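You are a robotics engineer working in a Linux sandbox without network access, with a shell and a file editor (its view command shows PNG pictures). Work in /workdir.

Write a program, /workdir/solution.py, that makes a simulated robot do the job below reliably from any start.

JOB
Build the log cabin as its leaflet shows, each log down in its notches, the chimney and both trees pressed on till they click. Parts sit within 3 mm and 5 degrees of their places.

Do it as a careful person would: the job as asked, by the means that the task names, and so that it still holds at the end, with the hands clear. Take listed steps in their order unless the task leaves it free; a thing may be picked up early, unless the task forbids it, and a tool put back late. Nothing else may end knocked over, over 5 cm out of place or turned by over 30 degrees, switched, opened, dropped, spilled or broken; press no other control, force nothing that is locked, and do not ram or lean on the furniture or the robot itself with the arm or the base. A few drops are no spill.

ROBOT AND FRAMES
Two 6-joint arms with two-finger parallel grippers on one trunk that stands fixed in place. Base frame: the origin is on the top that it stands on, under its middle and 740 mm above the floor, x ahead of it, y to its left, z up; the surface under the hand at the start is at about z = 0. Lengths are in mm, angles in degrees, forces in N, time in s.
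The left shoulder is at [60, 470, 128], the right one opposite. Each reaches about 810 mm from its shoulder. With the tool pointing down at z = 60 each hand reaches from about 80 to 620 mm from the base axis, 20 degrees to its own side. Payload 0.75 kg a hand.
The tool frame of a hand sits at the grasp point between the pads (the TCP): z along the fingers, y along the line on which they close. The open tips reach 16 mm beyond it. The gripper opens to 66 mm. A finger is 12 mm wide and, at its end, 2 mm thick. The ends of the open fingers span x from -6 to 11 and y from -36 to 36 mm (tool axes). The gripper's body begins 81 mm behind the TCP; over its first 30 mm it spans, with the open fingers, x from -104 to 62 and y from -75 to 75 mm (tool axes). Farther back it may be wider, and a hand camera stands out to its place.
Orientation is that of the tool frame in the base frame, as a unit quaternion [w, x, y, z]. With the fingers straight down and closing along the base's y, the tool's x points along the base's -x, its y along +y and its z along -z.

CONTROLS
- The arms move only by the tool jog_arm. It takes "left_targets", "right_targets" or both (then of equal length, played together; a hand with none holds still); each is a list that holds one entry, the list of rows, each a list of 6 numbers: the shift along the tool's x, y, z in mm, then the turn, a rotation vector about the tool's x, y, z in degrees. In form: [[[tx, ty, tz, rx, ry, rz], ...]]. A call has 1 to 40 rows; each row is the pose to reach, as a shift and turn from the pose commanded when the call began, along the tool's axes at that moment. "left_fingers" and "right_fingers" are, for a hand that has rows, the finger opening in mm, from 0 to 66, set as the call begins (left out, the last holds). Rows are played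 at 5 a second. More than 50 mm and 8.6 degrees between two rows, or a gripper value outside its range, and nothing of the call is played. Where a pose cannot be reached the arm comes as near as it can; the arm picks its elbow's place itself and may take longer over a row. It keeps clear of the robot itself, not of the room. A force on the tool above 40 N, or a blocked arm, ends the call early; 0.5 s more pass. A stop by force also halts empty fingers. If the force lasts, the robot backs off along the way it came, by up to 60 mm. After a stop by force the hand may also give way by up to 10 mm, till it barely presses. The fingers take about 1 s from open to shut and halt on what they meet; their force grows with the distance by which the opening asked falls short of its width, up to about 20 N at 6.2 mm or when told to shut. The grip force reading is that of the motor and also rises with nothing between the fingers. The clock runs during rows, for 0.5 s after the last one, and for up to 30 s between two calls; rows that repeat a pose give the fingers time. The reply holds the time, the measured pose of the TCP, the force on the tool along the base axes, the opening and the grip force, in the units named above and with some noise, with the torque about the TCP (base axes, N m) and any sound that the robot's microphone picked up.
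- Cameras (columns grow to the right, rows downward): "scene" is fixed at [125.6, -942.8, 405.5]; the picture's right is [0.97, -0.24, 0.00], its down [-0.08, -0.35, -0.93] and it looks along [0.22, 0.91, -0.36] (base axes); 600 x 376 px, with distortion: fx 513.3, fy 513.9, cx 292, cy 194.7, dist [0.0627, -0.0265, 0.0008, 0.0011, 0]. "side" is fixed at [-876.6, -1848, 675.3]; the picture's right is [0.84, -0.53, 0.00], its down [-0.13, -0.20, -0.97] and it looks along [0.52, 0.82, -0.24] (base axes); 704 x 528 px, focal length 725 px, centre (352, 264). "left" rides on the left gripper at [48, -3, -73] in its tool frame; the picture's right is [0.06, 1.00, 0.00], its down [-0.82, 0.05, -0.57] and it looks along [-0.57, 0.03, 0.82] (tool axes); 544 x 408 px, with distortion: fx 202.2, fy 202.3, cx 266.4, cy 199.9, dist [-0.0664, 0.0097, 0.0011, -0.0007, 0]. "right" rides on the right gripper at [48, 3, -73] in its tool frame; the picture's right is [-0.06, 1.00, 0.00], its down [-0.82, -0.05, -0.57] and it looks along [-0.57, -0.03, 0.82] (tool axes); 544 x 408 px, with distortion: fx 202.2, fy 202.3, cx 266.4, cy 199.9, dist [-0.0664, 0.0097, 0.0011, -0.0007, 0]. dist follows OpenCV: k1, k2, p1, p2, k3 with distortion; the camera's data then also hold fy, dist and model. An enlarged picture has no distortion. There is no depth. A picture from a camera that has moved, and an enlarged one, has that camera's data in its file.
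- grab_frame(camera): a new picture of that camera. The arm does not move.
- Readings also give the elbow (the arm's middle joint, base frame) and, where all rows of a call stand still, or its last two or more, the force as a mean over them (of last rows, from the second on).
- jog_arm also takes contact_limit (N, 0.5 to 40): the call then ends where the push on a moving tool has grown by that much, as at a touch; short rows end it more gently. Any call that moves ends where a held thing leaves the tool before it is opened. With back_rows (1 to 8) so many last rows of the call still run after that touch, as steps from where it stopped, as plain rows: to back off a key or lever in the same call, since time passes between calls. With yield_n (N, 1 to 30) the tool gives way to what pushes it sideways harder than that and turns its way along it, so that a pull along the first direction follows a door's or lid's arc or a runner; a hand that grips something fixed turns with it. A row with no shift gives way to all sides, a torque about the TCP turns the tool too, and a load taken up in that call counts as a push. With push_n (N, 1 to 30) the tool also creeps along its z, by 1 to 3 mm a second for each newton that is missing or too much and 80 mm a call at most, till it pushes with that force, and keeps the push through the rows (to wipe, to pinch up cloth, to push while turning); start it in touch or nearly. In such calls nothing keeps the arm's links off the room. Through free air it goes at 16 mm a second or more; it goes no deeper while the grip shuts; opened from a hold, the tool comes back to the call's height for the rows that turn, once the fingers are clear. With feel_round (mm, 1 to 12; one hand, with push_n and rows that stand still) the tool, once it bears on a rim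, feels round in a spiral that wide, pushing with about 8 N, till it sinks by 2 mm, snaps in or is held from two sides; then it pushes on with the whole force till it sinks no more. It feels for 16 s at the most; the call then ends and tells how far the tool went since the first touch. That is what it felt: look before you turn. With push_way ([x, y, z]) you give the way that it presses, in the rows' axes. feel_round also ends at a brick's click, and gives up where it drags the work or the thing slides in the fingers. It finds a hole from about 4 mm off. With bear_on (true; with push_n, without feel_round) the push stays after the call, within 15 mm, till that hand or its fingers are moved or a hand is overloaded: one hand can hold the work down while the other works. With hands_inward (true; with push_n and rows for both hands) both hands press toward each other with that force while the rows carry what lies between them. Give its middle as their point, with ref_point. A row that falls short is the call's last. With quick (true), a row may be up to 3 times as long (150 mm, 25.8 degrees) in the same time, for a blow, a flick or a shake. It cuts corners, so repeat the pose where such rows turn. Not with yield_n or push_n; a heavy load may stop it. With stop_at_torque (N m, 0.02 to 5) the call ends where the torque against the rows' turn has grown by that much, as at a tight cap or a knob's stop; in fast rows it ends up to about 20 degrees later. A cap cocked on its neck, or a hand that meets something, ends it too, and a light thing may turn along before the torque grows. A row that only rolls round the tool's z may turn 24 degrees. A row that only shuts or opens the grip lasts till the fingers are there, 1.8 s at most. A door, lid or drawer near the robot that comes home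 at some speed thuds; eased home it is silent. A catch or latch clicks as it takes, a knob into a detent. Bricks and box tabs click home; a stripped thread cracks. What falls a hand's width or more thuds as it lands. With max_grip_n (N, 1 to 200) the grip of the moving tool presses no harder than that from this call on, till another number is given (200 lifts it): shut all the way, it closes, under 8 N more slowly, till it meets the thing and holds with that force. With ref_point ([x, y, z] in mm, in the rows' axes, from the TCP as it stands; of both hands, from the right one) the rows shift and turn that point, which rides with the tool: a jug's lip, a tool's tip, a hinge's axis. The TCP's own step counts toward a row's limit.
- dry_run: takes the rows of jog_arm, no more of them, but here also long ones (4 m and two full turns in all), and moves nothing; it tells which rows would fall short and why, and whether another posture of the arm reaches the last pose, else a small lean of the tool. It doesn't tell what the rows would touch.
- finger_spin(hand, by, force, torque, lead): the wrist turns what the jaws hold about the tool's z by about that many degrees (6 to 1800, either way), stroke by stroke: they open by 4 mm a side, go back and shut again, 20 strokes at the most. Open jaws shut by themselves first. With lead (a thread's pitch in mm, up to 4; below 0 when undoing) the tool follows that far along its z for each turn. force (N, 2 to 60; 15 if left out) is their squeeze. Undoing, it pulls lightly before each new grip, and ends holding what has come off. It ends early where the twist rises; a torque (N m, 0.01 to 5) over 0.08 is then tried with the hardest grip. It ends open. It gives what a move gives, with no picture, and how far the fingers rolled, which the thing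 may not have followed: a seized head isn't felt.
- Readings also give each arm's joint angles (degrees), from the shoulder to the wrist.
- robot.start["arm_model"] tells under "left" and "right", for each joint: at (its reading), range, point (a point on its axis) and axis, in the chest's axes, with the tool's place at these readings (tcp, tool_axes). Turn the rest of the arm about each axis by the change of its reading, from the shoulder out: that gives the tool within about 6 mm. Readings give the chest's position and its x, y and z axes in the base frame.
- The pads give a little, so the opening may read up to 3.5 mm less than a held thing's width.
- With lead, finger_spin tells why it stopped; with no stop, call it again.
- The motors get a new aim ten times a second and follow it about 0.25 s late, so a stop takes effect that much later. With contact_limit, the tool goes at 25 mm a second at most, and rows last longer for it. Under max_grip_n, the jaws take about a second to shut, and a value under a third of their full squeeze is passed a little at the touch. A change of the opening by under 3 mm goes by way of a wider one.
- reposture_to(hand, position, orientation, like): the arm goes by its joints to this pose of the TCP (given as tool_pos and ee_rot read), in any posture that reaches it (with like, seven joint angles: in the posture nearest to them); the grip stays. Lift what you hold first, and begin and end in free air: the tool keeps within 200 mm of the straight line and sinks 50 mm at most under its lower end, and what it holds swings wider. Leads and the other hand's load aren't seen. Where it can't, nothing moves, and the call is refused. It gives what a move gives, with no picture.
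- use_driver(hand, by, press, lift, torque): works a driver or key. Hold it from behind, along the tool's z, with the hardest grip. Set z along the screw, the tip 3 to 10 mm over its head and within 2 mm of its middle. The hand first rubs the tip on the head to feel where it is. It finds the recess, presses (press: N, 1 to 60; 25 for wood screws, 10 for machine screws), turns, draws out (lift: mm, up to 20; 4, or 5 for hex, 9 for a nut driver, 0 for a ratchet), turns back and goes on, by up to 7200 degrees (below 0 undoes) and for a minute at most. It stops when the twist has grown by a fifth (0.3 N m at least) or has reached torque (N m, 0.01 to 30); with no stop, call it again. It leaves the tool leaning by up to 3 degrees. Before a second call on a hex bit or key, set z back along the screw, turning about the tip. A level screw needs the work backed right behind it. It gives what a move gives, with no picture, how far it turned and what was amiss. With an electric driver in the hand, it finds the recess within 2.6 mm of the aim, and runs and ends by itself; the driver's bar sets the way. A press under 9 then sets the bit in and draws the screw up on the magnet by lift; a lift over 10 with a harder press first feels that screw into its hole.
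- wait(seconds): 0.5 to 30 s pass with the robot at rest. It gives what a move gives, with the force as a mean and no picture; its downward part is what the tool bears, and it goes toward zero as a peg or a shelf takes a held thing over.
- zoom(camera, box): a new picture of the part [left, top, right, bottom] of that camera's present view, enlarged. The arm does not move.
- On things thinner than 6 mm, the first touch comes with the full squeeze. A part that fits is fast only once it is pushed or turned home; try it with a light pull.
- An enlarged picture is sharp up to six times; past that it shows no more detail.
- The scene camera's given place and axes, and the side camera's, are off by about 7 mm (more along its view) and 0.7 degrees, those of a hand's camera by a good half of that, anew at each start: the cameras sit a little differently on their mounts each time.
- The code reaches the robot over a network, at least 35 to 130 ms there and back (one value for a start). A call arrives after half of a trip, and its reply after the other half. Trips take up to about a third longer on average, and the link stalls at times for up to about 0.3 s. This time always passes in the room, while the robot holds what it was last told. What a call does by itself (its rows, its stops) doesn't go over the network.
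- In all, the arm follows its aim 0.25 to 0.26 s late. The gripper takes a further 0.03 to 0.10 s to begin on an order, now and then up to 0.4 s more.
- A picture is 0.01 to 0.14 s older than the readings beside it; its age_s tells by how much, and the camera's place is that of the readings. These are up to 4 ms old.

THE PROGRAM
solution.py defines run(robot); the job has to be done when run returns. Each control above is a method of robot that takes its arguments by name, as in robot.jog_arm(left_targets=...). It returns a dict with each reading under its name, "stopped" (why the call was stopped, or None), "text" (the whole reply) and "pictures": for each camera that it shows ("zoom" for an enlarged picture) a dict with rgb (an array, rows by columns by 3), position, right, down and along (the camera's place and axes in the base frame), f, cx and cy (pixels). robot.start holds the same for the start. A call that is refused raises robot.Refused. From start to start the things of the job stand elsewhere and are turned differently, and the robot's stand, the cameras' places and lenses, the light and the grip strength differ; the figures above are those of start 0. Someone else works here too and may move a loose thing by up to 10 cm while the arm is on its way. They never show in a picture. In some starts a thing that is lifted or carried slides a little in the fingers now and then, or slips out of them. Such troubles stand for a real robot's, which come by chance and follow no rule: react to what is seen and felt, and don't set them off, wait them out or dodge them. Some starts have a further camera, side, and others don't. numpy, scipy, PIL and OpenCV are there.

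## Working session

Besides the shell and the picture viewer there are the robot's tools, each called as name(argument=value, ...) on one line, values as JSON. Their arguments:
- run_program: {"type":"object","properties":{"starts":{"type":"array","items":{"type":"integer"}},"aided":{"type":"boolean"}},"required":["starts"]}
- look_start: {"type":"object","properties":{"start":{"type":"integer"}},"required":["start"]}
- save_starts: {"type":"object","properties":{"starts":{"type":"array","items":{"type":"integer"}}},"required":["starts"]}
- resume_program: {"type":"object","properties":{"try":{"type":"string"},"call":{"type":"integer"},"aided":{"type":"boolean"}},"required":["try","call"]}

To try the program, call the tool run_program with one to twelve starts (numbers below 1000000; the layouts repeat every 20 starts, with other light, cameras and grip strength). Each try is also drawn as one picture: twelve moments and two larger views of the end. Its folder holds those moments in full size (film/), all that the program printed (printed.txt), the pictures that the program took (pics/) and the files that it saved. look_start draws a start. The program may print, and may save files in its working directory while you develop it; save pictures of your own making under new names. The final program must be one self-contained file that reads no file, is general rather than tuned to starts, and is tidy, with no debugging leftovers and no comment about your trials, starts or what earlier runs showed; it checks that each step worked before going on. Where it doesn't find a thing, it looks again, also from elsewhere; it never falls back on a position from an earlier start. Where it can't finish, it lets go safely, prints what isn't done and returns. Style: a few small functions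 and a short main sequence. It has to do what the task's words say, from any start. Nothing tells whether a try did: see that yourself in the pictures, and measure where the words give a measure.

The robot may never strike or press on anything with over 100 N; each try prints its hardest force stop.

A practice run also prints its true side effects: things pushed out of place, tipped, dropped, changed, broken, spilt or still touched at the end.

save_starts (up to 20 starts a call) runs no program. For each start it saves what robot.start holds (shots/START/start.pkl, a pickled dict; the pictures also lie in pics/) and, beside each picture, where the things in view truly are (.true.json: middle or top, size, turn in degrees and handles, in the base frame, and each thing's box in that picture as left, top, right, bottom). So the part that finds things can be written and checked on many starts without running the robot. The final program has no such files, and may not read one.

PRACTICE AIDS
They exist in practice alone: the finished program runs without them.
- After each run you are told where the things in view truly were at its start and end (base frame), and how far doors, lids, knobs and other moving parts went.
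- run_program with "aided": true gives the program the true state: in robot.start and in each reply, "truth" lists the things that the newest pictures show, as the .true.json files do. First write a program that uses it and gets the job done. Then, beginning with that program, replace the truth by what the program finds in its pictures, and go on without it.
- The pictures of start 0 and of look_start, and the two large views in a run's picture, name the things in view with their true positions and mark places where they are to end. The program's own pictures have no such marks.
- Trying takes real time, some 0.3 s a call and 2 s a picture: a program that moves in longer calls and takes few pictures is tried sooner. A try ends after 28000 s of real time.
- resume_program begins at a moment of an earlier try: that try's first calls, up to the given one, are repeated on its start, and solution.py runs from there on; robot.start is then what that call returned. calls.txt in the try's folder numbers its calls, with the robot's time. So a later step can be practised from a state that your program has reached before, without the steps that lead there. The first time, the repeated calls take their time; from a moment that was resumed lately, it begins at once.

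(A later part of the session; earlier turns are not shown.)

```bash
cd /workdir && cat src/25_search.py src/30_arm.py src/40_bench.py
```

```text
# ---------------------------------------------------------------- finding parts

CROSS = cv2.getStructuringElement(cv2.MORPH_CROSS, (3, 3))
LEVEL = np.array([1, 1, 0, 0, 0, 1])  # the shifts and turns that keep a thing flat on the table
FLOOR = 9  # midway between the table and the top of the base plate


def in_work_area(points):
    return (points[..., 0] > 80) & (points[..., 0] < 640) & (abs(points[..., 1]) < 640)


def jiggled(poses, middle, spread):
    """The poses, shifted and turned at random about a point that rides on them."""
    moves, poses = random.normal(size=(len(poses), 6)) * spread, poses.copy()
    turned = Rotation.from_rotvec(moves[:, 3:], degrees=True).as_matrix() @ poses[:, :3, :3]
    poses[:, :3, 3] += moves[:, :3] + (poses[:, :3, :3] - turned) @ middle
    poses[:, :3, :3] = turned
    return poses


def climb(score, poses, middle, spread, rounds=9):
    """The best scoring pose that ever smaller random steps from the given ones lead to."""
    for scale in np.geomspace(1, 0.04, rounds):
        poses = np.vstack([poses, jiggled(random.choice(poses, 200), middle, np.multiply(spread, scale))])
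        poses = poses[np.argsort(-score(poses))[:20]]
    return poses[0]


def moved(points, poses):
    return (points @ poses[:, :3, :3].transpose(0, 2, 1) + poses[:, None, :3, 3]).reshape(-1, 3)


class Patch:
    """A stretch of one colour in a view that no known body accounts for."""

    def __init__(self, view, colour, mask, alike, covered, blind):
        self.view, self.colour = view, colour
        self.rays = view.rays(np.argwhere(mask)[:, ::-1][::1 + mask.sum() // 400])
        self.sight, self.whole = unit(self.rays.mean(0)), not (grown(mask, 3) & blind).any()
        away = cv2.distanceTransform(np.uint8(~(mask | covered)), cv2.DIST_L2, 3)
        self.evidence = cv2.blur(np.select([mask, alike, covered | blind], [1, 0.5, 0], -1 - away / 4), (3, 3))

    def at_height(self, z):
        return self.view.eye + np.multiply.outer(z - self.view.eye[2], self.sight / min(self.sight[2], -0.01))

    def score(self, shape, poses):
        return self.evidence[self.view.cells(self.view.project(moved(shape.core, poses)))].reshape(len(poses), -1).mean(1)

    def share_on(self, body):
        return np.mean(cast(self.view.eye, self.rays, [body])[1] == 0)


def grown(mask, pixels):
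    return cv2.dilate(np.uint8(mask), CROSS, iterations=pixels) > 0


def patches(view, bodies, colours):
    """All that the view shows of these colours apart from the bodies, largest first."""
    grid = np.mgrid[1:view.size[0] + 1:3, 1:view.size[1] + 1:3].T
    known = cast(view.eye, view.rays(grid.reshape(-1, 2)), bodies + view.grippers)[2].reshape(grid.shape[:2])
    known = known.repeat(3, 0).repeat(3, 1)[:view.size[1], :view.size[0]]
    blind = np.pad(grown(known == FINGER, 2)[1:-1, 1:-1], 1, constant_values=True)
    for colour in colours:
        fresh = (view.likeness[..., colour] > 0) & ~grown(known == colour, 2) & ~blind
        count, labels, stats, _ = cv2.connectedComponentsWithStats(cv2.morphologyEx(np.uint8(fresh), cv2.MORPH_OPEN, CROSS))
        for label in 1 + np.argsort(-stats[1:, cv2.CC_STAT_AREA])[:(stats[1:, cv2.CC_STAT_AREA] > 40).sum()]:
            yield Patch(view, colour, labels == label, fresh, grown(known > GRASS, 2), blind)


def lay(shape, sightings, rest):
    """The pose that best fills the patches. With only one, it is the rest pose shifted and turned on the level."""
    def score(poses):
        return np.mean([patch.score(shape, poses) for patch in sightings], axis=0)

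    poses, free = np.array([turn(z=yaw) @ rest for yaw in range(0, 360, 10)]), len(sightings) > 1
    middles = moved(shape.middle[None], poses)
    poses[:, :3, 3] += (crossing(sightings) if free else sightings[0].at_height(middles[:, 2])) - middles
    spread = np.repeat([shape.radius / 8, 8], 3) * (1 if free else LEVEL)
    return climb(score, poses[np.argsort(-score(poses))[:6]], shape.middle, spread, 14 if free else 6)


def crossing(sightings):
    """The point nearest to the lines of sight through the patches' middles."""
    across = [np.eye(3) - np.outer(patch.sight, patch.sight) for patch in sightings]
    return np.linalg.solve(sum(across), sum(A @ patch.view.eye for A, patch in zip(across, sightings)))


# ---------------------------------------------------------------- the arms

DOWN = turn(y=180)
PAD = 6  # the middle of the pads lies this far beyond the TCP
TIP_FIRST = shift(-3, 0, -16)  # from the end of the fingers back to the TCP
WRIST, REACH = (0, 0, -200), 586
MAST = np.linspace((0, 0, 40), (-280, 0, 500), 10)
ELBOW_ROOM, SIDE_ROOM = 545, 612  # for the arm's axis and the hand's corners; farther out there may be a wall
FINGER_TIP = np.vstack([box((-1.4, 7.9), (0, 1.5), (15.4,)), box((-12.4, 16.6), (2.3, 17), (-22.6,))])
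FINGER_ROOT = np.vstack([box((-14, 18), (0.5, 18), (-20,)), box((-24, 29), (0.5, 24), (-34,)),
                         box((-28, 29), (0.5, 24), (-55,)), box((-22, 22), (0.5, 28), (-81,))])
PALM = [box((-26, 30), (-75, 75), (-115, -79)), box((-110, 36), (-30, 30), (-200, -90)),
        box((36, 66), (-20, 20), (-98, -64))]


class Interrupted(Exception):
    """A step did not go as planned and has to be taken up again."""


class Arm(Body):
    """One arm. Its pose is the true one of the hand; its moves allow for the sag and friction of the joints."""

    def __init__(self, robot, side):
        super().__init__()
        self.robot, self.side, self.sign = robot, side, 1 if side == "left" else -1
        model, chest = robot.start["arm_model"][side], np.array(robot.start["chest position"])
        self.used = used = norm(model["axis"], axis=1) > 0.5
        self.zero, self.limits = np.array(model["at"])[used], np.array(model["range"])[used]
        self.points, self.axes = np.array(model["point"])[used] + chest, unit(np.array(model["axis"])[used])
        self.home = frame(model["tcp"] + chest, *model["tool_axes"])
        picture = robot.start["pictures"][side]
        mount = frame(*(picture[key] for key in ("position", "right", "down", "along")))
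        self.camera = Body(None, inv(self.tool(robot.start)) @ mount, self)
        self.colours = palette(picture["rgb"])
        self.tips = [Body(Shape([(FINGER, FINGER_TIP * [1, s, 1])], 1.5), parent=self) for s in (-1, 1)]
        self.roots = [Body(Shape([(FINGER, FINGER_ROOT * [1, s, 1])], 10), parent=self) for s in (-1, 1)]
        self.palm = Body(Shape([(FINGER, corners) for corners in PALM], 15), parent=self)
        self.other = self.load = self.origin = None
        self.clicked, self.failures = False, 0
        self.mishaps = []  # the joint angles at which a step has failed
        self.readings = self.last_seen = self.zero  # the joint angles as read, now and at the last picture
        self.bias = np.zeros((2, 6))  # true angles less those read: a steady share, and one that changes with posture
        self.heading = np.zeros(6)  # the way each joint last turned
        self.read(robot.start)
        self.command = self.readings + self.play(self.readings)[0]  # the angles that the motors aim at

    @property
    def angles(self):
        return self.readings + self.bias.sum(0)

    @property
    def gripper(self):
        return [body for body in (*self.tips, *self.roots, self.palm, self.load) if body]

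    def twists(self):
        return np.tile(hinges(*self.chain(self.angles)[1:]), (2, 1))

    def nudge(self, errors):
        self.bias = self.bias + np.reshape(errors, (2, 6))
        self.local = self.chain(self.angles)[0]

    def tool(self, reply):
        T = shift(*reply[self.side + "_tool_pos"])
        T[:3, :3] = Rotation.from_quat(np.roll(reply[self.side + "_ee_rot"], -1)).as_matrix()
        return T

    def chain(self, angles):
        """The tool's pose and the joints' points and axes at these angles."""
        T, points, axes = np.eye(4), [], []
        for point, axis, change in zip(self.points, self.axes, angles - self.zero):
            points.append(apply(T, point))
            axes.append(T[:3, :3] @ axis)
            joint = turn(*axis * change)
            joint[:3, 3] = point - joint[:3, :3] @ point
            T = T @ joint
        return T @ self.home, np.array(points), np.array(axes)

    def solve(self, pose, angles):
        for _ in range(30):
            T, points, axes = self.chain(angles)
            miss = np.r_[pose[:3, 3] - T[:3, 3], motion_of(pose @ inv(T))[3:]]
            if abs(miss).max() < 0.005:
                break
            step = np.linalg.solve(np.c_[np.radians(np.cross(axes, T[:3, 3] - points)), axes].T, miss)
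            angles = angles + step * min(1, 25 / abs(step).max())
        return angles

    def stretch(self, pose):
        return norm(apply(pose, WRIST) - self.points[1])

    def raised(self, pose, height):
        """The pose moved up to at least this height, and drawn in as far as the arm's length asks."""
        pose = shift(z=max(height - pose[2, 3], 0)) @ pose
        x, y, z = apply(pose, WRIST) - self.points[1]
        excess = max(1 - np.sqrt(max(REACH ** 2 - z ** 2, 1e4)) / np.hypot(x, y), 0)
        return shift(-x * excess, -y * excess) @ pose

    def posture(self, pose):
        """Joint angles that reach the pose well within the joints' ranges, or None."""
        if not 170 < self.stretch(pose) < REACH + 1 or pose[2, 2] > -0.4:
            return None
        x, y, _ = apply(pose, WRIST) - self.points[0]
        bearing = np.degrees(np.arctan2(y, x))
        roll = (yaw_of(pose @ turn(z=90)) - 90 - bearing + 180) % 360 - 180
        angles = self.solve(pose, np.array([-self.sign * bearing, 0, 100, 0, 70, self.sign * roll]))
        angles[5] = (angles[5] + 180) % 360 - 180
        inside = (angles > self.limits[:, 0] + 8).all() and (angles < self.limits[:, 1] - 8).all()
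        reached, limb = abs(between(self.chain(angles)[0], pose)).max() < 0.1, self.limb(angles)
        clear = (abs(limb[0, 1]) < ELBOW_ROOM and abs(apply(pose, self.palm.shape.corners)[:, 1]).max() < SIDE_ROOM
                 and cdist(limb, MAST).min() > 135)
        return angles if inside and reached and clear and angles[4] > 15 and angles[2] > 25 else None

    def limb(self, angles):
        """Points along the arm from the elbow to the TCP."""
        pose, points, _ = self.chain(angles)
        wrist = apply(pose, WRIST)
        return np.vstack([np.linspace(points[2], wrist, 5), np.linspace(wrist, pose[:3, 3], 4)[1:]])

    def crowds(self, angles):
        """Whether the arm at these angles would be too near the other."""
        return cdist(self.limb(angles), self.other.limb(self.other.angles)).min() < 170

    def read(self, reply):
        self.readings = self.solve(self.tool(reply), np.array(reply[self.side + "_joint angles"])[self.used])
        self.local = self.chain(self.angles)[0]
        self.spread(reply[self.side + "_width"])

    def spread(self, width):
        self.width = width
        for finger, s in zip(self.tips + self.roots, (-1, 1, -1, 1)):
            finger.local = shift(y=s * width / 2)

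    def view(self, picture):
        return View(picture, self.camera, self.gripper + self.other.gripper, self.colours)

    def picture(self, body=None, margin=60):
        """A new view, enlarged round the body if one is given."""
        if body is None:
            return self.view(self.robot.grab_frame(camera=self.side)["pictures"][self.side])
        wide, target = self.view(self.robot.start["pictures"][self.side]), apply(body.pose, body.shape.middle)
        half = wide.size / wide.size[0] * np.clip(wide.K[0, 0] * (margin + body.shape.radius) / norm(target - wide.eye), 50, 240)
        middle = wide.project([target])[0].clip(half, wide.size - half)
        reply = self.robot.zoom(camera=self.side, box=[int(edge) for edge in (*middle - half, *middle + half)])
        return self.view(reply["pictures"]["zoom"])

    def play(self, angles):
        """The middle and half the width of each joint's dead band, as command less reading."""
        _, points, axes = self.chain(angles)
        lever = np.cross(axes[1], points[1] - points[2])[2] / 1000
        return (np.array([0, -0.6 - 3.3 * lever, -0.27, 0, 0, 0]),
                np.array([0.15, max(0.8 + 1.6 * lever, 0.5), 0.39, 0.2, 0.34, 0.17]))

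    def row(self, angles, heading):
        """The row that brings joints that turn this way to these true angles."""
        sag, half = self.play(angles)
        aim = angles - self.bias.sum(0) + sag + heading * half
        return between(self.chain(self.command)[0], self.chain(aim)[0])

    def follow(self, path, fingers=None, trust=0.0):
        """Go through a list of true joint angles, one a row.

        trust is the share of what the move falls short by that later moves make up for; 0 if it may end in touch.
        """
        for goals in np.array_split(path, 1 + len(path) // 26):
            rows = []
            still = abs(goals - self.angles).max(0) < 0.08
            for before, goal in zip([self.angles, *goals], goals):
                self.heading = np.where(still | (goal == before), self.heading, np.sign(goal - before))
                rows = rows or [self.row(self.angles, np.where(still, 1, 0.8) * self.heading)]
                row = self.row(goal, self.heading)
                too_far = norm((row - rows[-1])[:3]) > 48 or norm((row - rows[-1])[3:]) > 8.3
                rows += [(rows[-1] + row) / 2, row] if too_far else [row]
            self.jog(rows + rows[-1:], fingers)
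        self.command = self.command - trust * (path[-1] - self.angles)

    def jog(self, rows, fingers=None, **options):
        if fingers is not None:
            options[self.side + "_fingers"] = float(np.clip(fingers, 0, 66))
        aim = self.chain(self.command)[0] @ motion(rows[-1])
        try:
            reply = self.robot.jog_arm(**{self.side + "_targets": [np.asarray(rows, float).tolist()]}, **options)
        except self.robot.Refused as refusal:
            raise Interrupted(refusal) from None
        self.read(reply)
        self.other.read(reply)
        self.command = self.solve(aim, self.readings)
        self.clicked |= any(line.startswith("heard") and ("snap" in line or "click" in line) for line in reply["text"].splitlines())
        fell_short = "out of reach" in reply["text"]
        for arm in [self, self.other] if reply["stopped"] else [self] if fell_short or "push_n" in options else []:
            arm.command = arm.readings
        if (reply["stopped"] or fell_short) and "push_n" not in options:
            raise Interrupted(reply["stopped"] or "the arm fell short")
        return reply

    def reaches(self, pose, width):
        """Whether the hand keeps clear of the arm's own foot at this pose and opening."""
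        if not self.cramped(pose):
            return True
        if abs(self.width - width) > 1:
            self.grip(width)
        nearer = shift(*3 * unit((self.points[0] - pose[:3, 3]) * [1, 1, 0])) @ pose
        rows = [self.row(self.solve(shift(z=z) @ nearer, self.posture(pose)), 0).tolist() for z in (60, -3)]
        return "short" not in self.robot.dry_run(**{self.side + "_targets": [rows]})["text"]

    def cramped(self, pose):
        return bool(norm(pose[:2, 3] - self.points[0, :2]) < 185)

    def grip(self, width):
        self.jog(np.zeros((1, 6)), width)

    def paced(self, corners, step):
        """Rows along a list of joint angles, at most step mm apart and slower at both ends."""
        fine = np.vstack([np.linspace(a, b, 2 + int(abs(b - a).max() / 4))[:-1] for a, b in zip(corners, corners[1:])]
                         + [corners[-1]])
        poses = [self.chain(angles)[0] for angles in fine]
        moves = np.array([between(a, b) for a, b in zip(poses, poses[1:])])
        gone = np.r_[0, np.maximum(norm(moves[:, :3], axis=1) / step, norm(moves[:, 3:], axis=1) / 6).cumsum()]
        ramp = np.arange(1, int(gone[-1] + min(gone[-1], 2)) + 2)
        marks = np.minimum(np.minimum(ramp, ramp[::-1]), 3).cumsum()
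        return np.column_stack([np.interp(marks / marks[-1] * gone[-1], gone, column) for column in fine.T])

    def line(self, start, end):
        """Joint angles along the straight way from one set of angles to a pose."""
        origin, corners = self.chain(start)[0], [start]
        way = between(origin, end)
        for share in np.linspace(0, 1, 2 + int(norm(way[:3]) / 8))[1:]:
            corners.append(self.solve(origin @ motion(way * share), corners[-1]))
        return corners

    def move(self, pose, fingers=None, step=15, trust=0.0):
        self.follow(self.paced(self.line(self.angles, pose), step), fingers, trust)

    def backed_off(self, pose, distance):
        """The pose drawn back upward by this much, without sweeping the fingers sideways."""
        across = pose[:3, 1]
        return self.raised(shift(*distance * unit([0, 0, 1] - across[2] * across)) @ pose, 0)

    def rise(self, height):
        if self.load:
            return self.move(self.raised(self.pose, self.pose[2, 3] + height))
        first = self.line(self.angles, self.backed_off(self.pose, 24))
        self.follow(self.paced(first + self.line(first[-1], self.backed_off(self.pose, height)), 15))

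    def is_at(self, pose, within):
        body = self.load or self.tips[0]
        aside, above = misfit(body, pose @ body.local)
        return aside < within and abs(above) < 1 + within

    def settle(self, pose, within, tries=3):
        """Come down to the pose, each joint always from the same side, till the readings show the hand there."""
        for _ in range(tries):
            if not self.is_at(pose, within):
                goal = self.solve(pose, self.angles)
                top = self.solve(shift(z=6) @ pose, goal)
                back = top - np.where(abs(goal - top) > 0.12, np.sign(goal - top), 1) * [0.2, 0, 0.3, 0.4, 0.3, 0.5]
                self.follow([back, back, (back + top) / 2, top, (top + goal) / 2, goal], trust=0.7)
                dev('  settle', pose[:3, 3] - self.pose[:3, 3], norm(between(self.pose, pose)[3:]))  #DEV


# ---------------------------------------------------------------- what is where

STEADY_BIAS, PASSING_BIAS = (1.2, 0.8, 0.8, 3, 2.5, 4), np.full(6, 0.25)  # degrees at each joint
MOUNT_SLACK = (4, 4, 5, 0.4, 0.4, 0.4)
DRIFT = np.array([0.15, 0.15, 0.1, 0.02, 0.02, 0.1])  # of a part, from one picture to the next


class Part(Body):
    """A part of the kit. It lies loose, or rides on a hand or on the base."""

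    def __init__(self, kind, pose=np.eye(4)):
        super().__init__(kind.shape, pose)
        self.kind, self.found, self.quality = kind, False, 0
        self.home = None  # the spot on which it was laid out

    def doubt(self):
        """Have it looked for anew, unless a hand holds it."""
        self.found = isinstance(self.parent, Arm)


class Seat(Body):
    """The place that the leaflet gives to a part."""

    def __init__(self, kind, local, parent):
        super().__init__(kind.shape, local, parent)
        self.kind, self.part, self.attempts = kind, None, 0

    def take(self, part):
        part.put(part.pose, self.parent)
        self.part = part

    def vacate(self):
        self.part.put(self.part.pose)
        self.part = None

    def overhang(self, side):
        """How far its part sticks out toward the back (side 1) or the front (side -1) of the base."""
        return side * ((inv(self.parent.pose) @ self.part.pose) - self.local)[1, 3]

    def error(self, part):
        """How far the part's middle lies beside and above its place, and by how much it is turned."""
        x, y, z = apply(part.pose, self.shape.middle) - apply(self.pose, self.shape.middle)
        return np.array([np.hypot(x, y), z, norm(between(self.pose, part.pose)[4:])])


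class Bench:
    """All that the pictures have shown of the hands, the base and the parts."""

    def __init__(self, robot):
        self.arms = left, right = Arm(robot, "left"), Arm(robot, "right")
        left.other, right.other = right, left
        self.base, self.parts = Part(BASE), [Part(kind) for kind, _ in LEAFLET]
        roof = next(part for part in self.parts if part.kind is ROOF)
        self.seats = [Seat(kind, place, roof if kind is CHIMNEY else self.base) for kind, place in LEAFLET]
        self.belief = Belief({**dict.fromkeys(self.arms, np.r_[STEADY_BIAS, PASSING_BIAS]),
                              **dict.fromkeys([left.camera, right.camera], MOUNT_SLACK),
                              **dict.fromkeys([self.base] + self.parts, np.zeros(6))})
        for arm in self.arms:
            Fit(arm.view(robot.start["pictures"][arm.side]), arm.tips, self.belief)

    @property
    def known(self):
        return [part for part in [self.base] + self.parts if part.found and (self.base.found or not part.rides_on(self.base))]

    @property
    def standing(self):
        return [part for part in self.known if not any(map(part.rides_on, self.arms))]

    @property
    def loose(self):
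        return [part for part in self.standing if part not in [self.base] + [seat.part for seat in self.seats]]

    @property
    def missing(self):
        return [part for part in [self.base] + self.parts if not part.found]

    @property
    def empty(self):
        return [seat for seat in self.seats if not seat.part]

    @property
    def uppermost(self):
        """The seats of the cabin's top layer."""
        filled = [seat for seat in self.seats if seat.part and not seat.kind.clicks]
        tops = [seat.shape.heights(seat.local).max() for seat in filled]
        return [seat for seat, top in zip(filled, tops) if top > max(tops) - 0.1]

    def look(self, arm, *target):
        """Take a picture, enlarged round the target if there is one, and correct hands and parts by it."""
        for moved in self.arms:
            kept = np.exp(-abs(moved.readings - moved.last_seen).max() / 50)
            self.belief.loosen(moved, np.kron([0, np.sqrt(1.005 - kept ** 2)], PASSING_BIAS), np.repeat([1, kept], 6))
            moved.nudge(moved.bias * [[0], [kept - 1]])
            moved.last_seen = moved.readings
        for part in self.known:
            self.belief.loosen(part, DRIFT * (LEVEL if part is self.base else 1))
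        pose = arm.pose  #DEV
        fit = Fit(arm.picture(*target), self.known or arm.tips, self.belief)
        if self.base.found: dev('look', arm.side, between(pose, arm.pose), 'base', fit.support(self.base), int(fit.seen(self.base)), 'all', fit.support(*self.known), int(fit.seen(*self.known)), 'surprise', int(getattr(fit, 'surprise', 0)), *[f'{b.kind.name}:{fit.support(b):.2f}' for b in self.known if fit.seen(b) > 60 and fit.support(b) < .6], state=(self, [fit.view], arm.load))  #DEV
        return fit

    def confirm(self, fit, part, slack, least=0.7):
        """Whether the picture bears the part out: where it was, within the slack of that, or shifted lengthwise."""
        if not fit.doubts(part, least):
            return True
        before, trials = self.belief.snapshot(), []
        for share in (0, 0.25, -0.25, 0.5, -0.5):
            part.local = part.local @ shift(share * part.shape.radius)
            self.belief.loosen(part, slack)
            trial = Fit(fit.view, [part], self.belief, self.known)
            trials.append((trial.shown(part) - trial.seen(part) * (0.5 + abs(share) / 8), trial, self.belief.snapshot()))
            restore(before)
        _, best, after = max(trials, key=itemgetter(0))
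        pose = part.pose  #DEV
        better = best.support(part) > max(0.65, fit.support(part) + 0.12) and best.shown(part) > fit.shown(part) + 20
        if better:
            restore(after)
        if better or least < 0.8: dev('CONFIRM', part.kind.name, fit.support(part), int(fit.seen(part)), best.support(part), better and between(pose, part.pose))  #DEV
        return better or fit.support(part) > 0.45

    def survey(self, arm):
        """Take a picture, forget the loose parts that it belies and give the patches that may be missing ones."""
        fit = self.look(arm)
        for part in self.loose + [self.base] * self.base.found:
            part.found = not fit.doubts(part, 0.5)
            if not part.found: dev('BELIED', part.kind.name, part.pose[:3, 3])  #DEV
        if not self.base.found:
            self.find_base(fit.view)
        colours = {part.shape.colour for part in self.missing if self.base.found}
        return [patch for patch in patches(fit.view.frozen(), self.known, colours) if in_work_area(patch.at_height(20))]

    def guesses(self, sightings, fallen):
        """Parts that would roughly fill the patches: upright ones, or missing ones in all the ways they can fall."""
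        patch = sightings[0]
        kinds = dict.fromkeys(part.kind for part in (self.missing if fallen else self.parts))
        parts = [Part(kind, lay(kind.shape, sightings, shift(z=FLOOR) @ rest)) for kind in kinds
                 for rest in kind.rests[:None if fallen else 1] if kind.shape.colour == patch.colour]
        return [part for part in parts if patch.score(part.shape, part.pose[None]) > -0.1 and patch.share_on(part) > 0.5]

    def judge(self, guesses, views, patch, slack):
        """Fit each guess to the views and give the one that best explains these and the patch."""
        for guess in guesses:
            for _ in views:
                belief, support = Belief({guess: slack}), []
                for view in views:
                    support.append(Fit(view, [guess], belief, self.known).support(guess))
                    belief.loosen(guess, 8 * DRIFT)
            guess.quality = np.mean(support) * min(patch.share_on(guess) + 0.05, 1)
            dev('  guess', guess.kind.name, guess.quality, np.array(support), patch.score(guess.shape, guess.pose[None])[0], guess.pose[:3, 3], yaw_of(guess.pose), guess.pose[2, :3])  #DEV
        return max(guesses, key=attrgetter("quality"))

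    def find_base(self, view):
        for patch in islice(patches(view, self.known, [GRASS]), 1):
            pose = lay(BASE.shape, [patch], BASE.rests[0])
            best = self.judge([Part(BASE, pose @ way) for way in BASE.nearly], [view], patch, (10, 10, 10, 3, 3, 5))
            if best.quality > 0.75:
                self.admit(self.base, shift(*best.pose[:2, 3]) @ turn(z=yaw_of(best.pose)), view, (0, 0, 0))

    def recognise(self, guesses, views, patch):
        """Take note of the best guess if it is good enough. With one view it is taken to stand as the kit is laid out."""
        laid_out = len(views) == 1
        best = self.judge(guesses, views, patch, (6, 6, 8, 2, 2, 3) if laid_out else (4, 4, 4, 8, 8, 3))
        places = [part for part in self.missing + self.loose if part.kind is best.kind]
        part = min(places, key=lambda part: part.found * part.quality, default=best)
        if best.quality > max(0.6, part.found * part.quality) and places and all(gap(best, p) > -4 for p in self.known):
            pose, part.quality = way_round(best, views), best.quality
            if laid_out:
                part.home = shift(*pose[:2, 3], FLOOR) @ turn(z=yaw_of(pose))
                self.admit(part, part.home @ part.kind.rests[0], views[-1], (2, 0.1, 0.1))
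            else:
                self.admit(part, shift(z=max(-part.shape.heights(pose).min(), 0)) @ pose, views[-1], (1, 2, 2))
            dev('FOUND', part.kind.name, part.quality, part.pose[:3, 3], yaw_of(part.pose), part.pose[2, :3], state=(self, views[-1:], part))  #DEV

    def admit(self, part, pose, view, slack):
        part.put(pose)
        part.found = True
        self.belief.loosen(part, (150, 150, *slack, 45), 0)
        Fit(view, [part], self.belief, self.known, (16, 6, 0))


def way_round(part, views):
    """The part's pose, turned so that its pale detail (a peg or a window) falls where the views show it."""
    ways, paleness = [Part(part.kind, part.pose @ variant) for variant in part.kind.nearly], 0
    for view in views if len(ways) > 1 else ():
        pixels = np.indices(view.size).reshape(2, -1).T
        expected = np.array([cast(view.eye, view.rays(pixels), [way, *view.grippers])[2] for way in ways])
        telling = (expected == PEG) & (expected == part.shape.colour).any(0)
        shown = tint(view.rgb[view.cells(pixels)])[:, 2] - view.colours[[PEG, part.shape.colour], 2].mean()
        paleness += np.array([np.percentile(shown[where], 85) if where.sum() > 8 else 0 for where in telling])
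    dev('  pale', part.kind.name, np.array(paleness))  #DEV
    return ways[np.argmax(paleness)].pose
```

```bash
cd /workdir && cat src/50_plan.py
```

```text
# ---------------------------------------------------------------- planning moves

FAR = 20  # gaps beyond this many mm don't matter
HAND_ROOM = 440, 490  # a hand that only looks keeps within this x and y, clear of the leaflet and the wall
SKIM = 4  # a part that is to be set down is planned for this far above the ground
HOVER = 75  # from this far above its hold the hand takes a first close look at a part
MARGINS = (14, 0), (8, 4)  # by how much the fingers open wider than a part, and what that costs

Plan = namedtuple("Plan", "arm way hold opening")  # way: the part's pose, of those alike, that the hold refers to


def gap(a, b):
    """About how far apart two bodies are."""
    A, B = a.pose, b.pose
    p, q = apply(A, a.shape.corners), apply(B, b.shape.corners)
    if max((p.min(0) - q.max(0)).max(), (q.min(0) - p.max(0)).max()) > FAR:
        return FAR
    T = inv(A) @ B
    return min(FAR, a.shape.distance(apply(T, b.shape.cloud)).min(), b.shape.distance(apply(inv(T), a.shape.cloud)).min())


def ghost(arm, pose, width=None, loaded=False):
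    """The bodies of the gripper as they would stand at this pose and opening."""
    hand, present = Body(None, pose), arm.width
    arm.spread(width or present)
    bodies = [Body(body.shape, body.local, hand) for body in arm.gripper if loaded or body is not arm.load]
    arm.spread(present)
    return bodies


def room(arm, pose, obstacles, width=None, loaded=True):
    """The least gap between the obstacles and the gripper at this pose."""
    bodies = ghost(arm, pose, width, loaded)
    palm_height = arm.palm.shape.heights(pose).min() - 2 * FLOOR
    return min(palm_height, *(gap(body, obstacle) for body in bodies for obstacle in obstacles))


def travel(bench, arm, pose, fingers=None, first_right=True):
    """Go to the pose, passing over what is in the way. With first right, the other hand makes room."""
    start, end = arm.pose, arm.posture(pose)
    if end is None:
        raise Interrupted("a pose is out of reach")
    if first_right and not arm.other.load and any(map(arm.crowds, np.linspace(arm.angles, end, 6)[2:])):
        park(bench, arm.other)
    obstacles, width = bench.standing + arm.other.gripper, max(arm.width, fingers or 0)
    wanted = min(FAR, room(arm, start, obstacles, width), room(arm, pose, obstacles, width)) - 1.5
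    for height in np.arange(min(start[2, 3], pose[2, 3]), 400, 20):
        first, last = arm.line(arm.angles, arm.raised(start, height)), arm.line(end, arm.raised(pose, height))[::-1]
        way = arm.paced([first[-1], last[0]], 20)
        if all(room(arm, arm.chain(angles)[0], obstacles, width) > min(FAR - 1, wanted + 5 * min(i, len(way) - 1 - i))
               for i, angles in enumerate(way)):
            dev('travel', arm.side, pose[:3, 3], 'height', height)  #DEV
            return arm.follow(arm.paced(first + last, 30 if arm.load else 40), fingers, trust=1)
    raise Interrupted("there is no free way")


def lookout(arm, x, y, z, yaw=0):
    return arm.raised(shift(x, y, z) @ turn(z=yaw) @ DOWN, z)


def park(bench, arm):
    """Take the hand out of the other's way."""
    if arm.pose[1, 3] * arm.sign < 280 or arm.pose[2, 3] < 200:
        travel(bench, arm, lookout(arm, 280, 340 * arm.sign, 290), first_right=False)


def aimed(arm, target, azimuth, elevation, distance, pitch):
    """The pose of the hand whose camera looks down at the target from that side, and past the fingers."""
    sight = turn(z=azimuth) @ turn(y=elevation)
    pose = sight @ turn(y=-pitch) @ DOWN
    pose[:3, 3] = target - distance * sight[:3, 0] - pose[:3, :3] @ arm.camera.local[:3, 3]
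    return pose


def vantages(bench, arm, target):
    """Three poses, as far apart as they can be, from which the hand's camera sees the target."""
    poses = [aimed(arm, target, *way, 320, 80) for way in product(np.arange(-135, 120, 30) + 30 * random.random(), (50, 65, 80))]
    poses = [pose for pose in poses if (abs(pose[:2, 3]) < HAND_ROOM).all() and not arm.cramped(pose)
             and arm.posture(pose) is not None and room(arm, pose, bench.standing, 66) > 15]
    return max(combinations(poses, 3), key=lambda three: norm(np.cross(*np.diff(three, axis=0)[:, :3, 3])), default=())


def watch(bench, arm, seat):
    """Put the free hand where its camera sees the seat past the other hand, which hovers over that."""
    part = Body(seat.shape, shift(z=seat.kind.depth) @ seat.pose)
    bodies, options = [part, *bench.standing, *ghost(arm.other, shift(z=-25) @ arm.other.pose)], []
    for azimuth, distance, pitch in product((40, 30, 20, 10, 55, 70, 85), (350, 300, 410), (73, 60)):
        pose = aimed(arm, apply(bench.base.pose, (0, 10, 70)), -azimuth * arm.sign, 27, distance, pitch)
        angles, eye = arm.posture(pose), apply(pose, arm.camera.local[:3, 3])
        if angles is not None and not arm.crowds(angles) and not arm.cramped(shift(*eye)):
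            hidden = np.mean(cast(eye, unit(apply(part.pose, part.shape.core) - eye), bodies)[1] != 0)
            options.append((4 * hidden + abs(azimuth - 40) / 15 + abs(distance - 350) / 50 + (73 - pitch) / 10, pose))
    if not options:
        raise Interrupted("there is no place to watch from")
    pose = min(options, key=itemgetter(0))[1]
    if norm(arm.pose[:3, 3] - pose[:3, 3]) > 30:
        travel(bench, arm, pose, 66, first_right=False)


def holds(kind):
    """Poses of the hand on a part of this kind, in the part's axes, each with a cost."""
    tip = FINGER_TIP[FINGER_TIP[:, 2] > 0]
    for grip, lean, flip in product(kind.grips, range(-50, 51, 10), (0, 180)):
        hand = turn(y=lean) @ DOWN @ turn(z=flip)
        pad, end = apply(hand, (tip[:, 0].mean(), 0, PAD)), apply(hand, tip)
        cost = (lean / 20) ** 2 + abs(grip[0, 3]) / 10 + 30 * min(5 * (1 - grip[2, 2]), 1)
        yield grip @ shift(-pad[0], 0, -end[:, 2].min()) @ hand, cost


def effort(arm, pose, obstacles, width, floor=0):
    """How awkward it is for the arm to work at this pose; infinite if it can't."""
    angles, above = arm.posture(pose), shift(z=30) @ pose
    if angles is None or arm.stretch(above) > REACH - 2 or arm.posture(arm.backed_off(pose, HOVER)) is None:
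        return np.inf
    tips = arm.tips[0].shape.heights(pose).min() - abs(pose[2, 1]) * width / 2
    free = min(tips - floor + 4, room(arm, pose, obstacles, width), room(arm, arm.backed_off(pose, 30), obstacles, width))
    strain = overreach(arm, above) + (angles[5] / 120) ** 4 + (angles[3] / 60) ** 2
    failures = sum(abs(angles - mishap).max() < 12 for mishap in arm.mishaps)
    return np.inf if free < 0.5 else strain + 3 * failures + 60 / free ** 2 + max(FLOOR - tips, 0)


def overreach(arm, pose):
    return (max(arm.stretch(pose) - 545, 0) / 20) ** 2


def plan(bench, part, goals):
    """The plan that best serves to bring the part to one of the goals in one go; None if there is none."""
    giver = [body for arm in bench.arms if arm.load for body in ghost(arm, arm.pose)]
    kind, others = part.kind, [body for body in bench.standing if body is not part]
    ways, floor = [part.pose @ variant for variant in kind.alike], part.shape.heights(part.pose).min()
    options = [(cost + overreach(arm, shift(z=30) @ goal @ hold), cost + 6 * (part.pose[1, 3] * arm.sign < -80), arm, hold, goal)
               for (hold, cost), arm, goal in product(holds(kind), bench.arms, goals) if not arm.load]
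    best, lowest = None, np.inf
    for least, cost, arm, hold, goal in sorted(options, key=itemgetter(0)):
        picks = [way for way in ways if least < lowest and (way @ hold)[2, 2] < -0.4 and arm.stretch(way @ hold) < REACH]
        width = kind.width(hold) if picks else 0
        cost += effort(arm, goal @ hold, others, width + 8) if width else np.inf
        for way, (margin, risk) in product(picks[::1 + len(picks) // 9], MARGINS[arm.cramped(part.pose):]):
            opening = min(width + margin, 66)
            total = cost + risk + effort(arm, way @ hold, others + giver, opening, floor) if cost + risk < lowest else np.inf
            if total < lowest and arm.reaches(way @ hold, opening):
                best, lowest = Plan(arm, way, hold, opening), total
                chosen = goal  #DEV
    if best: dev('PLAN', kind.name, lowest, best.arm.side, 'hold', best.hold[:3, 3], best.opening, 'z', (best.way @ best.hold)[:3, 2], (chosen @ best.hold)[:3, 2], best.arm.posture(best.way @ best.hold).round(), best.arm.posture(chosen @ best.hold).round())  #DEV
    return best


def stopovers(bench, kind):
    """Poses just above the lawn, or else the table, in front of the cabin, where both hands can take a part anew."""
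    turns = (0, 180, 90, -90) if kind is PANEL else () if kind is ROOF else (0,)
    y, z = (TREE_Y, PLATE_TOP) if kind.shape.radius < TREE_X - 8 else (-135, 0)
    return [bench.base.pose @ shift(0, y, z + SKIM) @ turn(z=yaw) @ kind.rests[0] for yaw in turns]


def meetings(kind):
    """Poses in the air, half way between lying and standing, at which a part that is held on its side changes hands."""
    return [shift(230, 0, 200) @ turn(z=yaw) @ turn(x=45) for yaw in (0, 180) if kind in (GABLE, PANEL, CHIMNEY, TREE)]


def clearings(bench, part):
    """Poses just above free ground elsewhere, in front of the base or at the part's home: upright ones, and fallen ones."""
    spots = [spot @ shift(z=SKIM) for spot in (bench.base.pose @ shift(0, -145), part.home)
             if spot is not None and norm((spot - part.pose)[:2, 3]) > 30]
    others = [body for body in bench.standing if body is not part]
    return [[spot @ rest for spot, rest in product(spots, rests)
             if all(gap(Body(part.shape, spot @ rest), body) > 3 for body in others)]
            for rests in (part.kind.rests[:1], part.kind.rests[1:3])]


def route(bench, seat, part):
    """The plan to take the part straight to the seat if that can be, else a step nearer; else None."""
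    stages = [seat.pose], stopovers(bench, part.kind), meetings(part.kind), *clearings(bench, part)
    return next(filter(None, (plan(bench, part, goals) for goals in stages[:2 if part.parent else None])), None)


def candidates(bench, seat):
    """The loose parts that fit the seat. Those that are in the way or on its side come first."""
    def remoteness(part):
        beside = 3 * seat.pose[:2, 3] - 2 * bench.base.pose[:2, 3]
        return norm(part.pose[:2, 3] - beside) + 30 * min(gap(part, body) for body in [bench.base, *bench.seats])

    return sorted((part for part in bench.loose if part.kind is seat.kind and bench.base.found), key=remoteness)


def strokes(bench, part):
    """The cost, arm, start and end of each stroke by which shut fingers could push the part toward the base's front."""
    others, middle = [body for body in bench.standing if body is not part], apply(part.pose, part.shape.middle)
    height = min(max(middle[2], FLOOR + 3), part.shape.heights(part.pose).max() - 4)
    axis = np.linalg.svd(apply(part.pose, part.shape.core)[:, :2] - middle[:2])[2][0]
    for angle in range(0, 360, 45):
        way = turn(z=np.degrees(np.arctan2(axis[1], axis[0])) + angle)
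        steps = {length: shift(*length * way[:3, 0]) for length in range(-100, 61, 4)}
        if all(gap(Body(part.shape, steps[s] @ part.pose), body) > -2 - s / 10 for s in (12, 36, 60) for body in others):
            x, y, _ = apply(inv(bench.base.pose) @ steps[60], middle)
            cost = np.hypot(x, y) + 150 * abs(np.arctan2(x, -y)) + angle % 90
            for arm, roll, lean in product(bench.arms, range(0, 360, 90), (0, 25, -25)):
                hand = shift(*middle[:2], height) @ way @ turn(z=roll) @ turn(y=lean) @ DOWN @ TIP_FIRST
                start = next((steps[s] @ hand for s in range(-8, -101, -4) if room(arm, steps[s] @ hand, [part], 4) > 3), hand)
                yield cost + sum(effort(arm, steps[s] @ start, others, 4) for s in (0, 32, 60)), arm, start, steps[60] @ start


def stances(bench, seat, side):
    """The cost, arm and pose of each way to hold shut fingers on this side of a seated part, to open against it."""
    corners, others = apply(seat.local, seat.shape.corners) * [1, side, 1], set(bench.standing) - {seat.part}
    _, y, z = corners[corners[:, 1] > corners[:, 1].max() - 1].max(0)
    spot = bench.base.pose @ shift(seat.local[0, 3], side * (y + 15), z - 7)
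    for arm, lean, flip in product(bench.arms, range(-40, 41, 10), (0, 180)):
        pose = spot @ turn(y=lean) @ DOWN @ turn(z=flip) @ TIP_FIRST
        yield (lean / 20) ** 2 + effort(arm, pose, others, 26), arm, pose
```

```bash
cd /workdir && cat src/60_task.py
```

```text
# ---------------------------------------------------------------- the steps

GRIPPED = np.array([1.5, 0.5, 1.5, 3, 1.5, 0.7])  # how far a part may shift and turn as the fingers shut
SLID = np.array([4, 0.2, 3, 0.5, 4, 0.3])  # and how far on its way
NUDGED = np.array([5, 5, 4, 4, 4, 4])
LOOKOUTS = [(270, 130, 270), (305, 365, 300), (410, 340, 270), (400, 130, 270), (220, 230, 270), (340, 460, 300)]
TOLERANCE = 2.6, 3, 4.5  # mm beside and above the seat, and degrees
ON_PEG = 8.3  # a part less high than this above its seat has the peg in its hole
ATTEMPTS = 14


def calibrate(bench, arm):
    """Learn the errors of the arm's joints from views of the base that differ more and more."""
    bench.base.found = False
    for x, y, z, yaw in [(290, 70, 270, 0), (290, 130, 270, 0), (300, 170, 230, -50)]:
        with suppress(Interrupted):
            park(bench, arm.other)
            travel(bench, arm, lookout(arm, x, 35 + y * arm.sign, z, yaw * arm.sign), 66)
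            view = bench.look(arm).view
            if not bench.base.found:
                bench.find_base(view)
    dev('BIAS', arm.bias.sum(0))  #DEV


def examine(bench, arm, guess):
    """Look at a fallen part from three sides, to tell which it is and how it has come to lie."""
    middle, sightings = apply(guess.pose, guess.shape.middle), []
    for pose in vantages(bench, arm, middle):
        travel(bench, arm, pose, 66)
        shown = patches(bench.look(arm, guess, 100).view.frozen(), bench.known, [guess.shape.colour])
        sightings += islice((patch for patch in shown if norm(np.cross(patch.sight, middle - patch.view.eye)) < 80), 1)
    guesses = bench.guesses(sightings, True) if len(sightings) > 1 else []
    guesses = [part for part in guesses if any(patch.view.holds(part) for patch in sightings)]
    if guesses:
        bench.recognise(guesses, [patch.view for patch in sightings], sightings[-1])


def identify(bench, arm, patch, thorough):
    """Find out whether the patch is a missing part. One that has been seen before may have fallen over since."""
    strayed = thorough or any(part.quality and part.shape.colour == patch.colour for part in bench.missing)
    guesses = bench.guesses([patch], strayed) if thorough or patch.whole else []
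    if guesses and strayed:
        examine(bench, arm, guesses[0])
    elif guesses and any(not part.quality for part in bench.parts):
        bench.recognise(guesses, [arm.picture(guesses[0])], patch)


def search(bench):
    """Look from one place after another, first where they last were, till the base and all parts are found."""
    places = [(bench.arms[int(y < 0)], x, y, 280) for x, y in (part.pose[:2, 3] for part in bench.missing) if x]
    places += [(arm, x, 35 + y * arm.sign, z)
               for arm, (x, y, z) in [*product(bench.arms, LOOKOUTS[:3]), *product(bench.arms[::-1], LOOKOUTS[3:])]]
    for thorough, (arm, *place) in product((False, True), places):
        if bench.missing and not arm.load:
            with suppress(Interrupted):
                park(bench, arm.other)
                travel(bench, arm, lookout(arm, *place, thorough * random.uniform(-30, 30)), 66)
                for patch in bench.survey(arm):
                    identify(bench, arm, patch, thorough)


def lose(part):
    part.doubt()
    raise Interrupted(f"the {part.kind.name} is not where it was")


def approach(bench, arm, part, hold, opening):
    """Bring the open fingers round the part, looking at it on the way."""
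    planned = part.pose
    above = part.shape.heights(planned).max() - (planned @ hold)[2, 3] + 24
    travel(bench, arm, arm.backed_off(planned @ hold, HOVER), opening)
    bench.belief.loosen(part, SLID if part.parent else NUDGED * LEVEL / 3)
    if not bench.confirm(bench.look(arm), part, NUDGED * LEVEL, 0.85):
        lose(part)
    if misfit(part, planned)[0] > 12:
        raise Interrupted(f"the {part.kind.name} has moved")
    for height, trust in (above, 1), (2, 0):
        arm.move(arm.backed_off(part.pose @ hold, height), step=12, trust=trust)
        if bench.look(arm).doubts(part, 0.5):
            lose(part)
    arm.settle(part.pose @ hold, 1.3)


def take(bench, part, arm, way, hold, opening):
    """Pick the part up, or take it from the other hand."""
    giver, width = part.parent, part.kind.width(hold)
    part.put(way, giver)
    approach(bench, arm, part, hold, opening)
    arm.grip(0)
    dev('GRIPPED', arm.width, width, between(part.pose @ hold, arm.pose))  #DEV
    if not width - 7 < arm.width < width + 2.1:
        arm.grip(opening)
        lose(part)
    x, _, z, _, pitch, _ = motion_of(inv(arm.pose) @ part.pose @ hold)
    arm.origin, arm.failures = stopovers(bench, part.kind)[0] if giver else shift(z=SKIM) @ part.pose, 0
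    arm.load, part.parent, part.local = part, arm, motion([x, 0, z, 0, pitch, 0]) @ inv(hold)
    bench.belief.loosen(part, GRIPPED, 0)
    if giver:
        giver.load = None
        giver.grip(66)
    (giver or arm).rise(HOVER if giver else 25)
    return arm


def shove(bench, part):
    """Push a part that no hand can take a little way toward the open."""
    options = [stroke for stroke in strokes(bench, part) if stroke[0] < np.inf]
    if options:
        _, arm, start, end = min(options, key=itemgetter(0))
        dev('SHOVE', part.kind.name, arm.side, start[:3, 3], end[:3, 3], start[:3, 2])  #DEV
        travel(bench, arm, arm.backed_off(start, HOVER), 4)
        bench.look(arm)
        part.doubt()
        for pose in start, end, arm.backed_off(end, HOVER):
            arm.move(pose, step=8)


def fetch(bench, seat, parts):
    """Get one of the parts into a hand for the seat, and tell which hand that is."""
    for part in parts:
        best = route(bench, seat, part)
        if best:
            return take(bench, part, *best)
    if not parts:
        raise Interrupted(f"no {seat.kind.name} is to be seen")
    if not parts[0].parent:
        shove(bench, parts[0])
    parts[0].doubt()
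    raise Interrupted(f"no hand could take the {seat.kind.name} as it lay")


def inspect(bench, arm, part, slack):
    """Measure the part and the cabin with both hands' cameras, and tell whether the watching one bears the part out."""
    bench.belief.loosen(part, slack)
    before = part.local  #DEV
    fit = bench.look(arm.other, part)
    if not bench.confirm(fit, bench.base, NUDGED * LEVEL):
        lose(bench.base)
    borne_out = bench.confirm(fit, part, 2 * SLID if arm.load else NUDGED)
    bench.look(arm)
    dev('inspect', between(before, part.local), borne_out)  #DEV
    return borne_out


def over(arm, seat, height):
    """The pose of the hand at which its part is this far above the seat."""
    return shift(z=height) @ seat.pose @ inv(arm.load.local)


def align(bench, arm, seat, lead):
    """Bring the held part to just above where it would meet its seat, measuring and correcting in turn."""
    height = seat.kind.depth + 3
    arm.move(lead @ over(arm, seat, height + 4), trust=1)
    for within in np.linspace(0.8, 1.4, 5):
        if not inspect(bench, arm, arm.load, SLID / 4):
            lose(arm.load)
        dev('OVER', between(over(arm, seat, height) @ arm.load.local, arm.load.pose))  #DEV
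        pose = lead @ over(arm, seat, height)
        if arm.is_at(pose, within):
            return
        arm.settle(pose, within - 0.1)


def lower(bench, arm, seat):
    """Bring the held part straight down till it all but rests in its seat. If it strays, begin anew and aim off."""
    part, lead = arm.load, np.eye(4)
    for within in 1.4, 1.7, 2.2, 3.5:
        align(bench, arm, seat, lead)
        arm.move(shift(z=(4 if part.kind.clicks else 0.5) - seat.error(part)[1]) @ arm.pose, step=5)
        inspect(bench, arm, part, SLID / 2)
        dev('DOWN', between(seat.pose, part.pose), arm.clicked)  #DEV
        aside, above, _ = seat.error(part)
        if (aside < within or above < ON_PEG) if part.kind.clicks else (aside < within and above < 3.5):
            return
        lead = shift(*0.5 * unit((seat.pose - part.pose)[:2, 3]))
        arm.rise(part.kind.depth + 10)
    raise Interrupted(f"the {part.kind.name} did not go down")


def press(arm, seat):
    """Push the held part down till it clicks, feeling round for its peg if it has missed that."""
    for force, spiral in (8, 1 if seat.error(arm.load)[1] < ON_PEG else 4), (13, 1):
        if not arm.clicked:
            pose = arm.pose  #DEV
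            arm.jog(np.zeros((8, 6)), push_way=(-arm.pose[2, :3]).tolist(), push_n=force, feel_round=spiral)
            dev('PUSH', force, spiral, arm.pose[:3, 3] - pose[:3, 3], between(pose, arm.pose)[3:])  #DEV
    if not arm.clicked:
        raise Interrupted(f"the {seat.kind.name} did not click")


def release(bench, arm):
    """Open the fingers and take them up clear of the part."""
    part, pose = arm.load, arm.load.pose
    arm.grip(arm.width + 10)
    part.put(pose)
    arm.load = None
    bench.belief.loosen(part, NUDGED / 3, 0)
    arm.rise(part.shape.heights(pose).max() - arm.pose[2, 3] + 40)


def place(bench, arm, seat):
    """Set the held part into its seat, let go and see that it sits there."""
    part, arm.clicked = arm.load, False
    travel(bench, arm, arm.raised(over(arm, seat, part.kind.depth + 25), 0))
    watch(bench, arm.other, seat)
    if not inspect(bench, arm, part, SLID):
        lose(part)
    lower(bench, arm, seat)
    if part.kind.clicks:
        press(arm, seat)
    release(bench, arm)
    seat.take(part)
    if seat.parent is not bench.base:
        bench.belief.loosen(seat.parent, NUDGED * LEVEL / 3)
    inspect(bench, arm, part, np.zeros(6))
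    dev('PLACED', part.kind.name, between(seat.pose, part.pose))  #DEV
    if not part.kind.clicks and (seat.error(part) > TOLERANCE).any():
        seat.vacate()
        raise Interrupted(f"the {part.kind.name} does not sit right")


def set_down(bench, arm, goal):
    """Put the held part down just below the goal."""
    park(bench, arm.other)
    travel(bench, arm, arm.raised(shift(z=20) @ goal @ inv(arm.load.local), 0))
    bench.look(arm)
    heights = arm.load.shape.heights
    arm.move(shift(z=heights(goal).min() - heights(arm.load.pose).min() - SKIM - 1) @ arm.pose, step=5)
    release(bench, arm)


def can_bring(bench, arm, goal):
    """Whether the hand can bring its part to the goal as it holds it."""
    pose = goal @ inv(arm.load.local)
    return arm.posture(pose) is not None and room(arm, pose, bench.standing, loaded=False) > -1


def put_aside(bench, arm):
    """Put the held part down in front of the cabin, or else where it came from, to be looked at anew."""
    part = arm.load
    goals = sum(clearings(bench, part), stopovers(bench, part.kind))
    set_down(bench, arm, next((goal for goal in goals if can_bring(bench, arm, goal)), arm.origin))
    part.doubt()


def advance(bench, seat):
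    """Bring a part into the seat, or else to a place from which it can be taken better."""
    arm = next((arm for arm in bench.arms if arm.load), None) or fetch(bench, seat, candidates(bench, seat))
    if can_bring(bench, arm, seat.pose):
        return place(bench, arm, seat)
    for goal in stopovers(bench, seat.kind):
        if can_bring(bench, arm, goal):
            return set_down(bench, arm, goal)
    for goal in meetings(seat.kind):
        if can_bring(bench, arm, goal):
            park(bench, arm.other)
            travel(bench, arm, goal @ inv(arm.load.local))
            bench.belief.loosen(arm.load, SLID)
            bench.look(arm)
            return fetch(bench, seat, [arm.load])
    put_aside(bench, arm)
    search(bench)


def recover(bench):
    """Lift the hands off the work and note what has left the fingers. Give up a hold that has failed three times."""
    for arm in sorted(bench.arms, key=lambda arm: bool(arm.load)):
        part, arm.failures = arm.load, arm.failures + 1
        arm.mishaps.append(arm.angles)
        with suppress(Interrupted):
            if arm.pose[2, 3] < 100 or room(arm, arm.pose, bench.standing + arm.other.gripper) < FAR:
                arm.rise(40 if part else HOVER)
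        if part and arm.width < 7:
            part.put(part.pose)
            part.found, arm.load = False, None
        elif part and arm.failures >= 3 and bench.base.found:
            with suppress(Interrupted):
                put_aside(bench, arm)


def fill(bench, seat):
    """Try till a part sits in the seat, and tell whether one does."""
    while not seat.part and seat.attempts < ATTEMPTS:
        seat.attempts += 1
        try:
            advance(bench, seat)
        except Interrupted as reason:
            dev('INTERRUPTED', reason)  #DEV
            print(f"The step with a {seat.kind.name} is taken up again: {reason}")
            recover(bench)
            search(bench)
    return bool(seat.part)


def true_up(bench, seat, side):
    """Ease a seated part that sticks out on this side back into line, with the back of a finger as the hand opens."""
    cost, arm, pose = min(stances(bench, seat, side), key=itemgetter(0))
    dev('TRUE', seat.kind.name, seat.overhang(side), cost, arm.side)  #DEV
    if cost == np.inf:
        return
    travel(bench, arm, arm.backed_off(pose, 30), 4)
    watch(bench, arm.other, seat)
    inspect(bench, arm, seat.part, DRIFT)
    arm.move(pose, step=8)
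    width = 0
    for _ in range(4):
        inspect(bench, arm, seat.part, NUDGED * LEVEL / 4)
        dev('  EASE', width, room(arm, arm.pose, [seat.part]), between(seat.pose, seat.part.pose))  #DEV
        if not 0.6 < seat.overhang(side) < 6 or width > 27:
            break
        width = (width or arm.width + 2 * room(arm, arm.pose, [seat.part])) + 2 * seat.overhang(side)
        arm.grip(min(width, 30))
        arm.grip(4)
    arm.rise(HOVER)


def review(bench):
    """True up the walls where they lean to the front or back. A part on top that is out of place is set anew."""
    for seat, side in product([seat for seat in bench.seats if seat.part][-4:], (1, -1)):
        if seat.kind in (SHORT_LOG, GABLE, ROOF) and seat.overhang(side) > 1.3:
            with suppress(Interrupted):
                true_up(bench, seat, side)
    for seat in bench.uppermost:
        if (seat.error(seat.part) > TOLERANCE).any():
            dev('REOPENED', seat.kind.name, seat.error(seat.part))  #DEV
            seat.vacate()


def withdraw(bench):
    for arm in bench.arms:
        with suppress(Interrupted):
            if arm.load:
                put_aside(bench, arm)
            park(bench, arm)


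def run(robot):
    bench = Bench(robot)
    for arm in bench.arms[::-1]:
        calibrate(bench, arm)
    search(bench)
    while bench.empty and fill(bench, bench.empty[0]):
        review(bench)
    withdraw(bench)
    print("Not done: " + ", ".join(seat.kind.name for seat in bench.empty) if bench.empty else "The cabin is built.")
```

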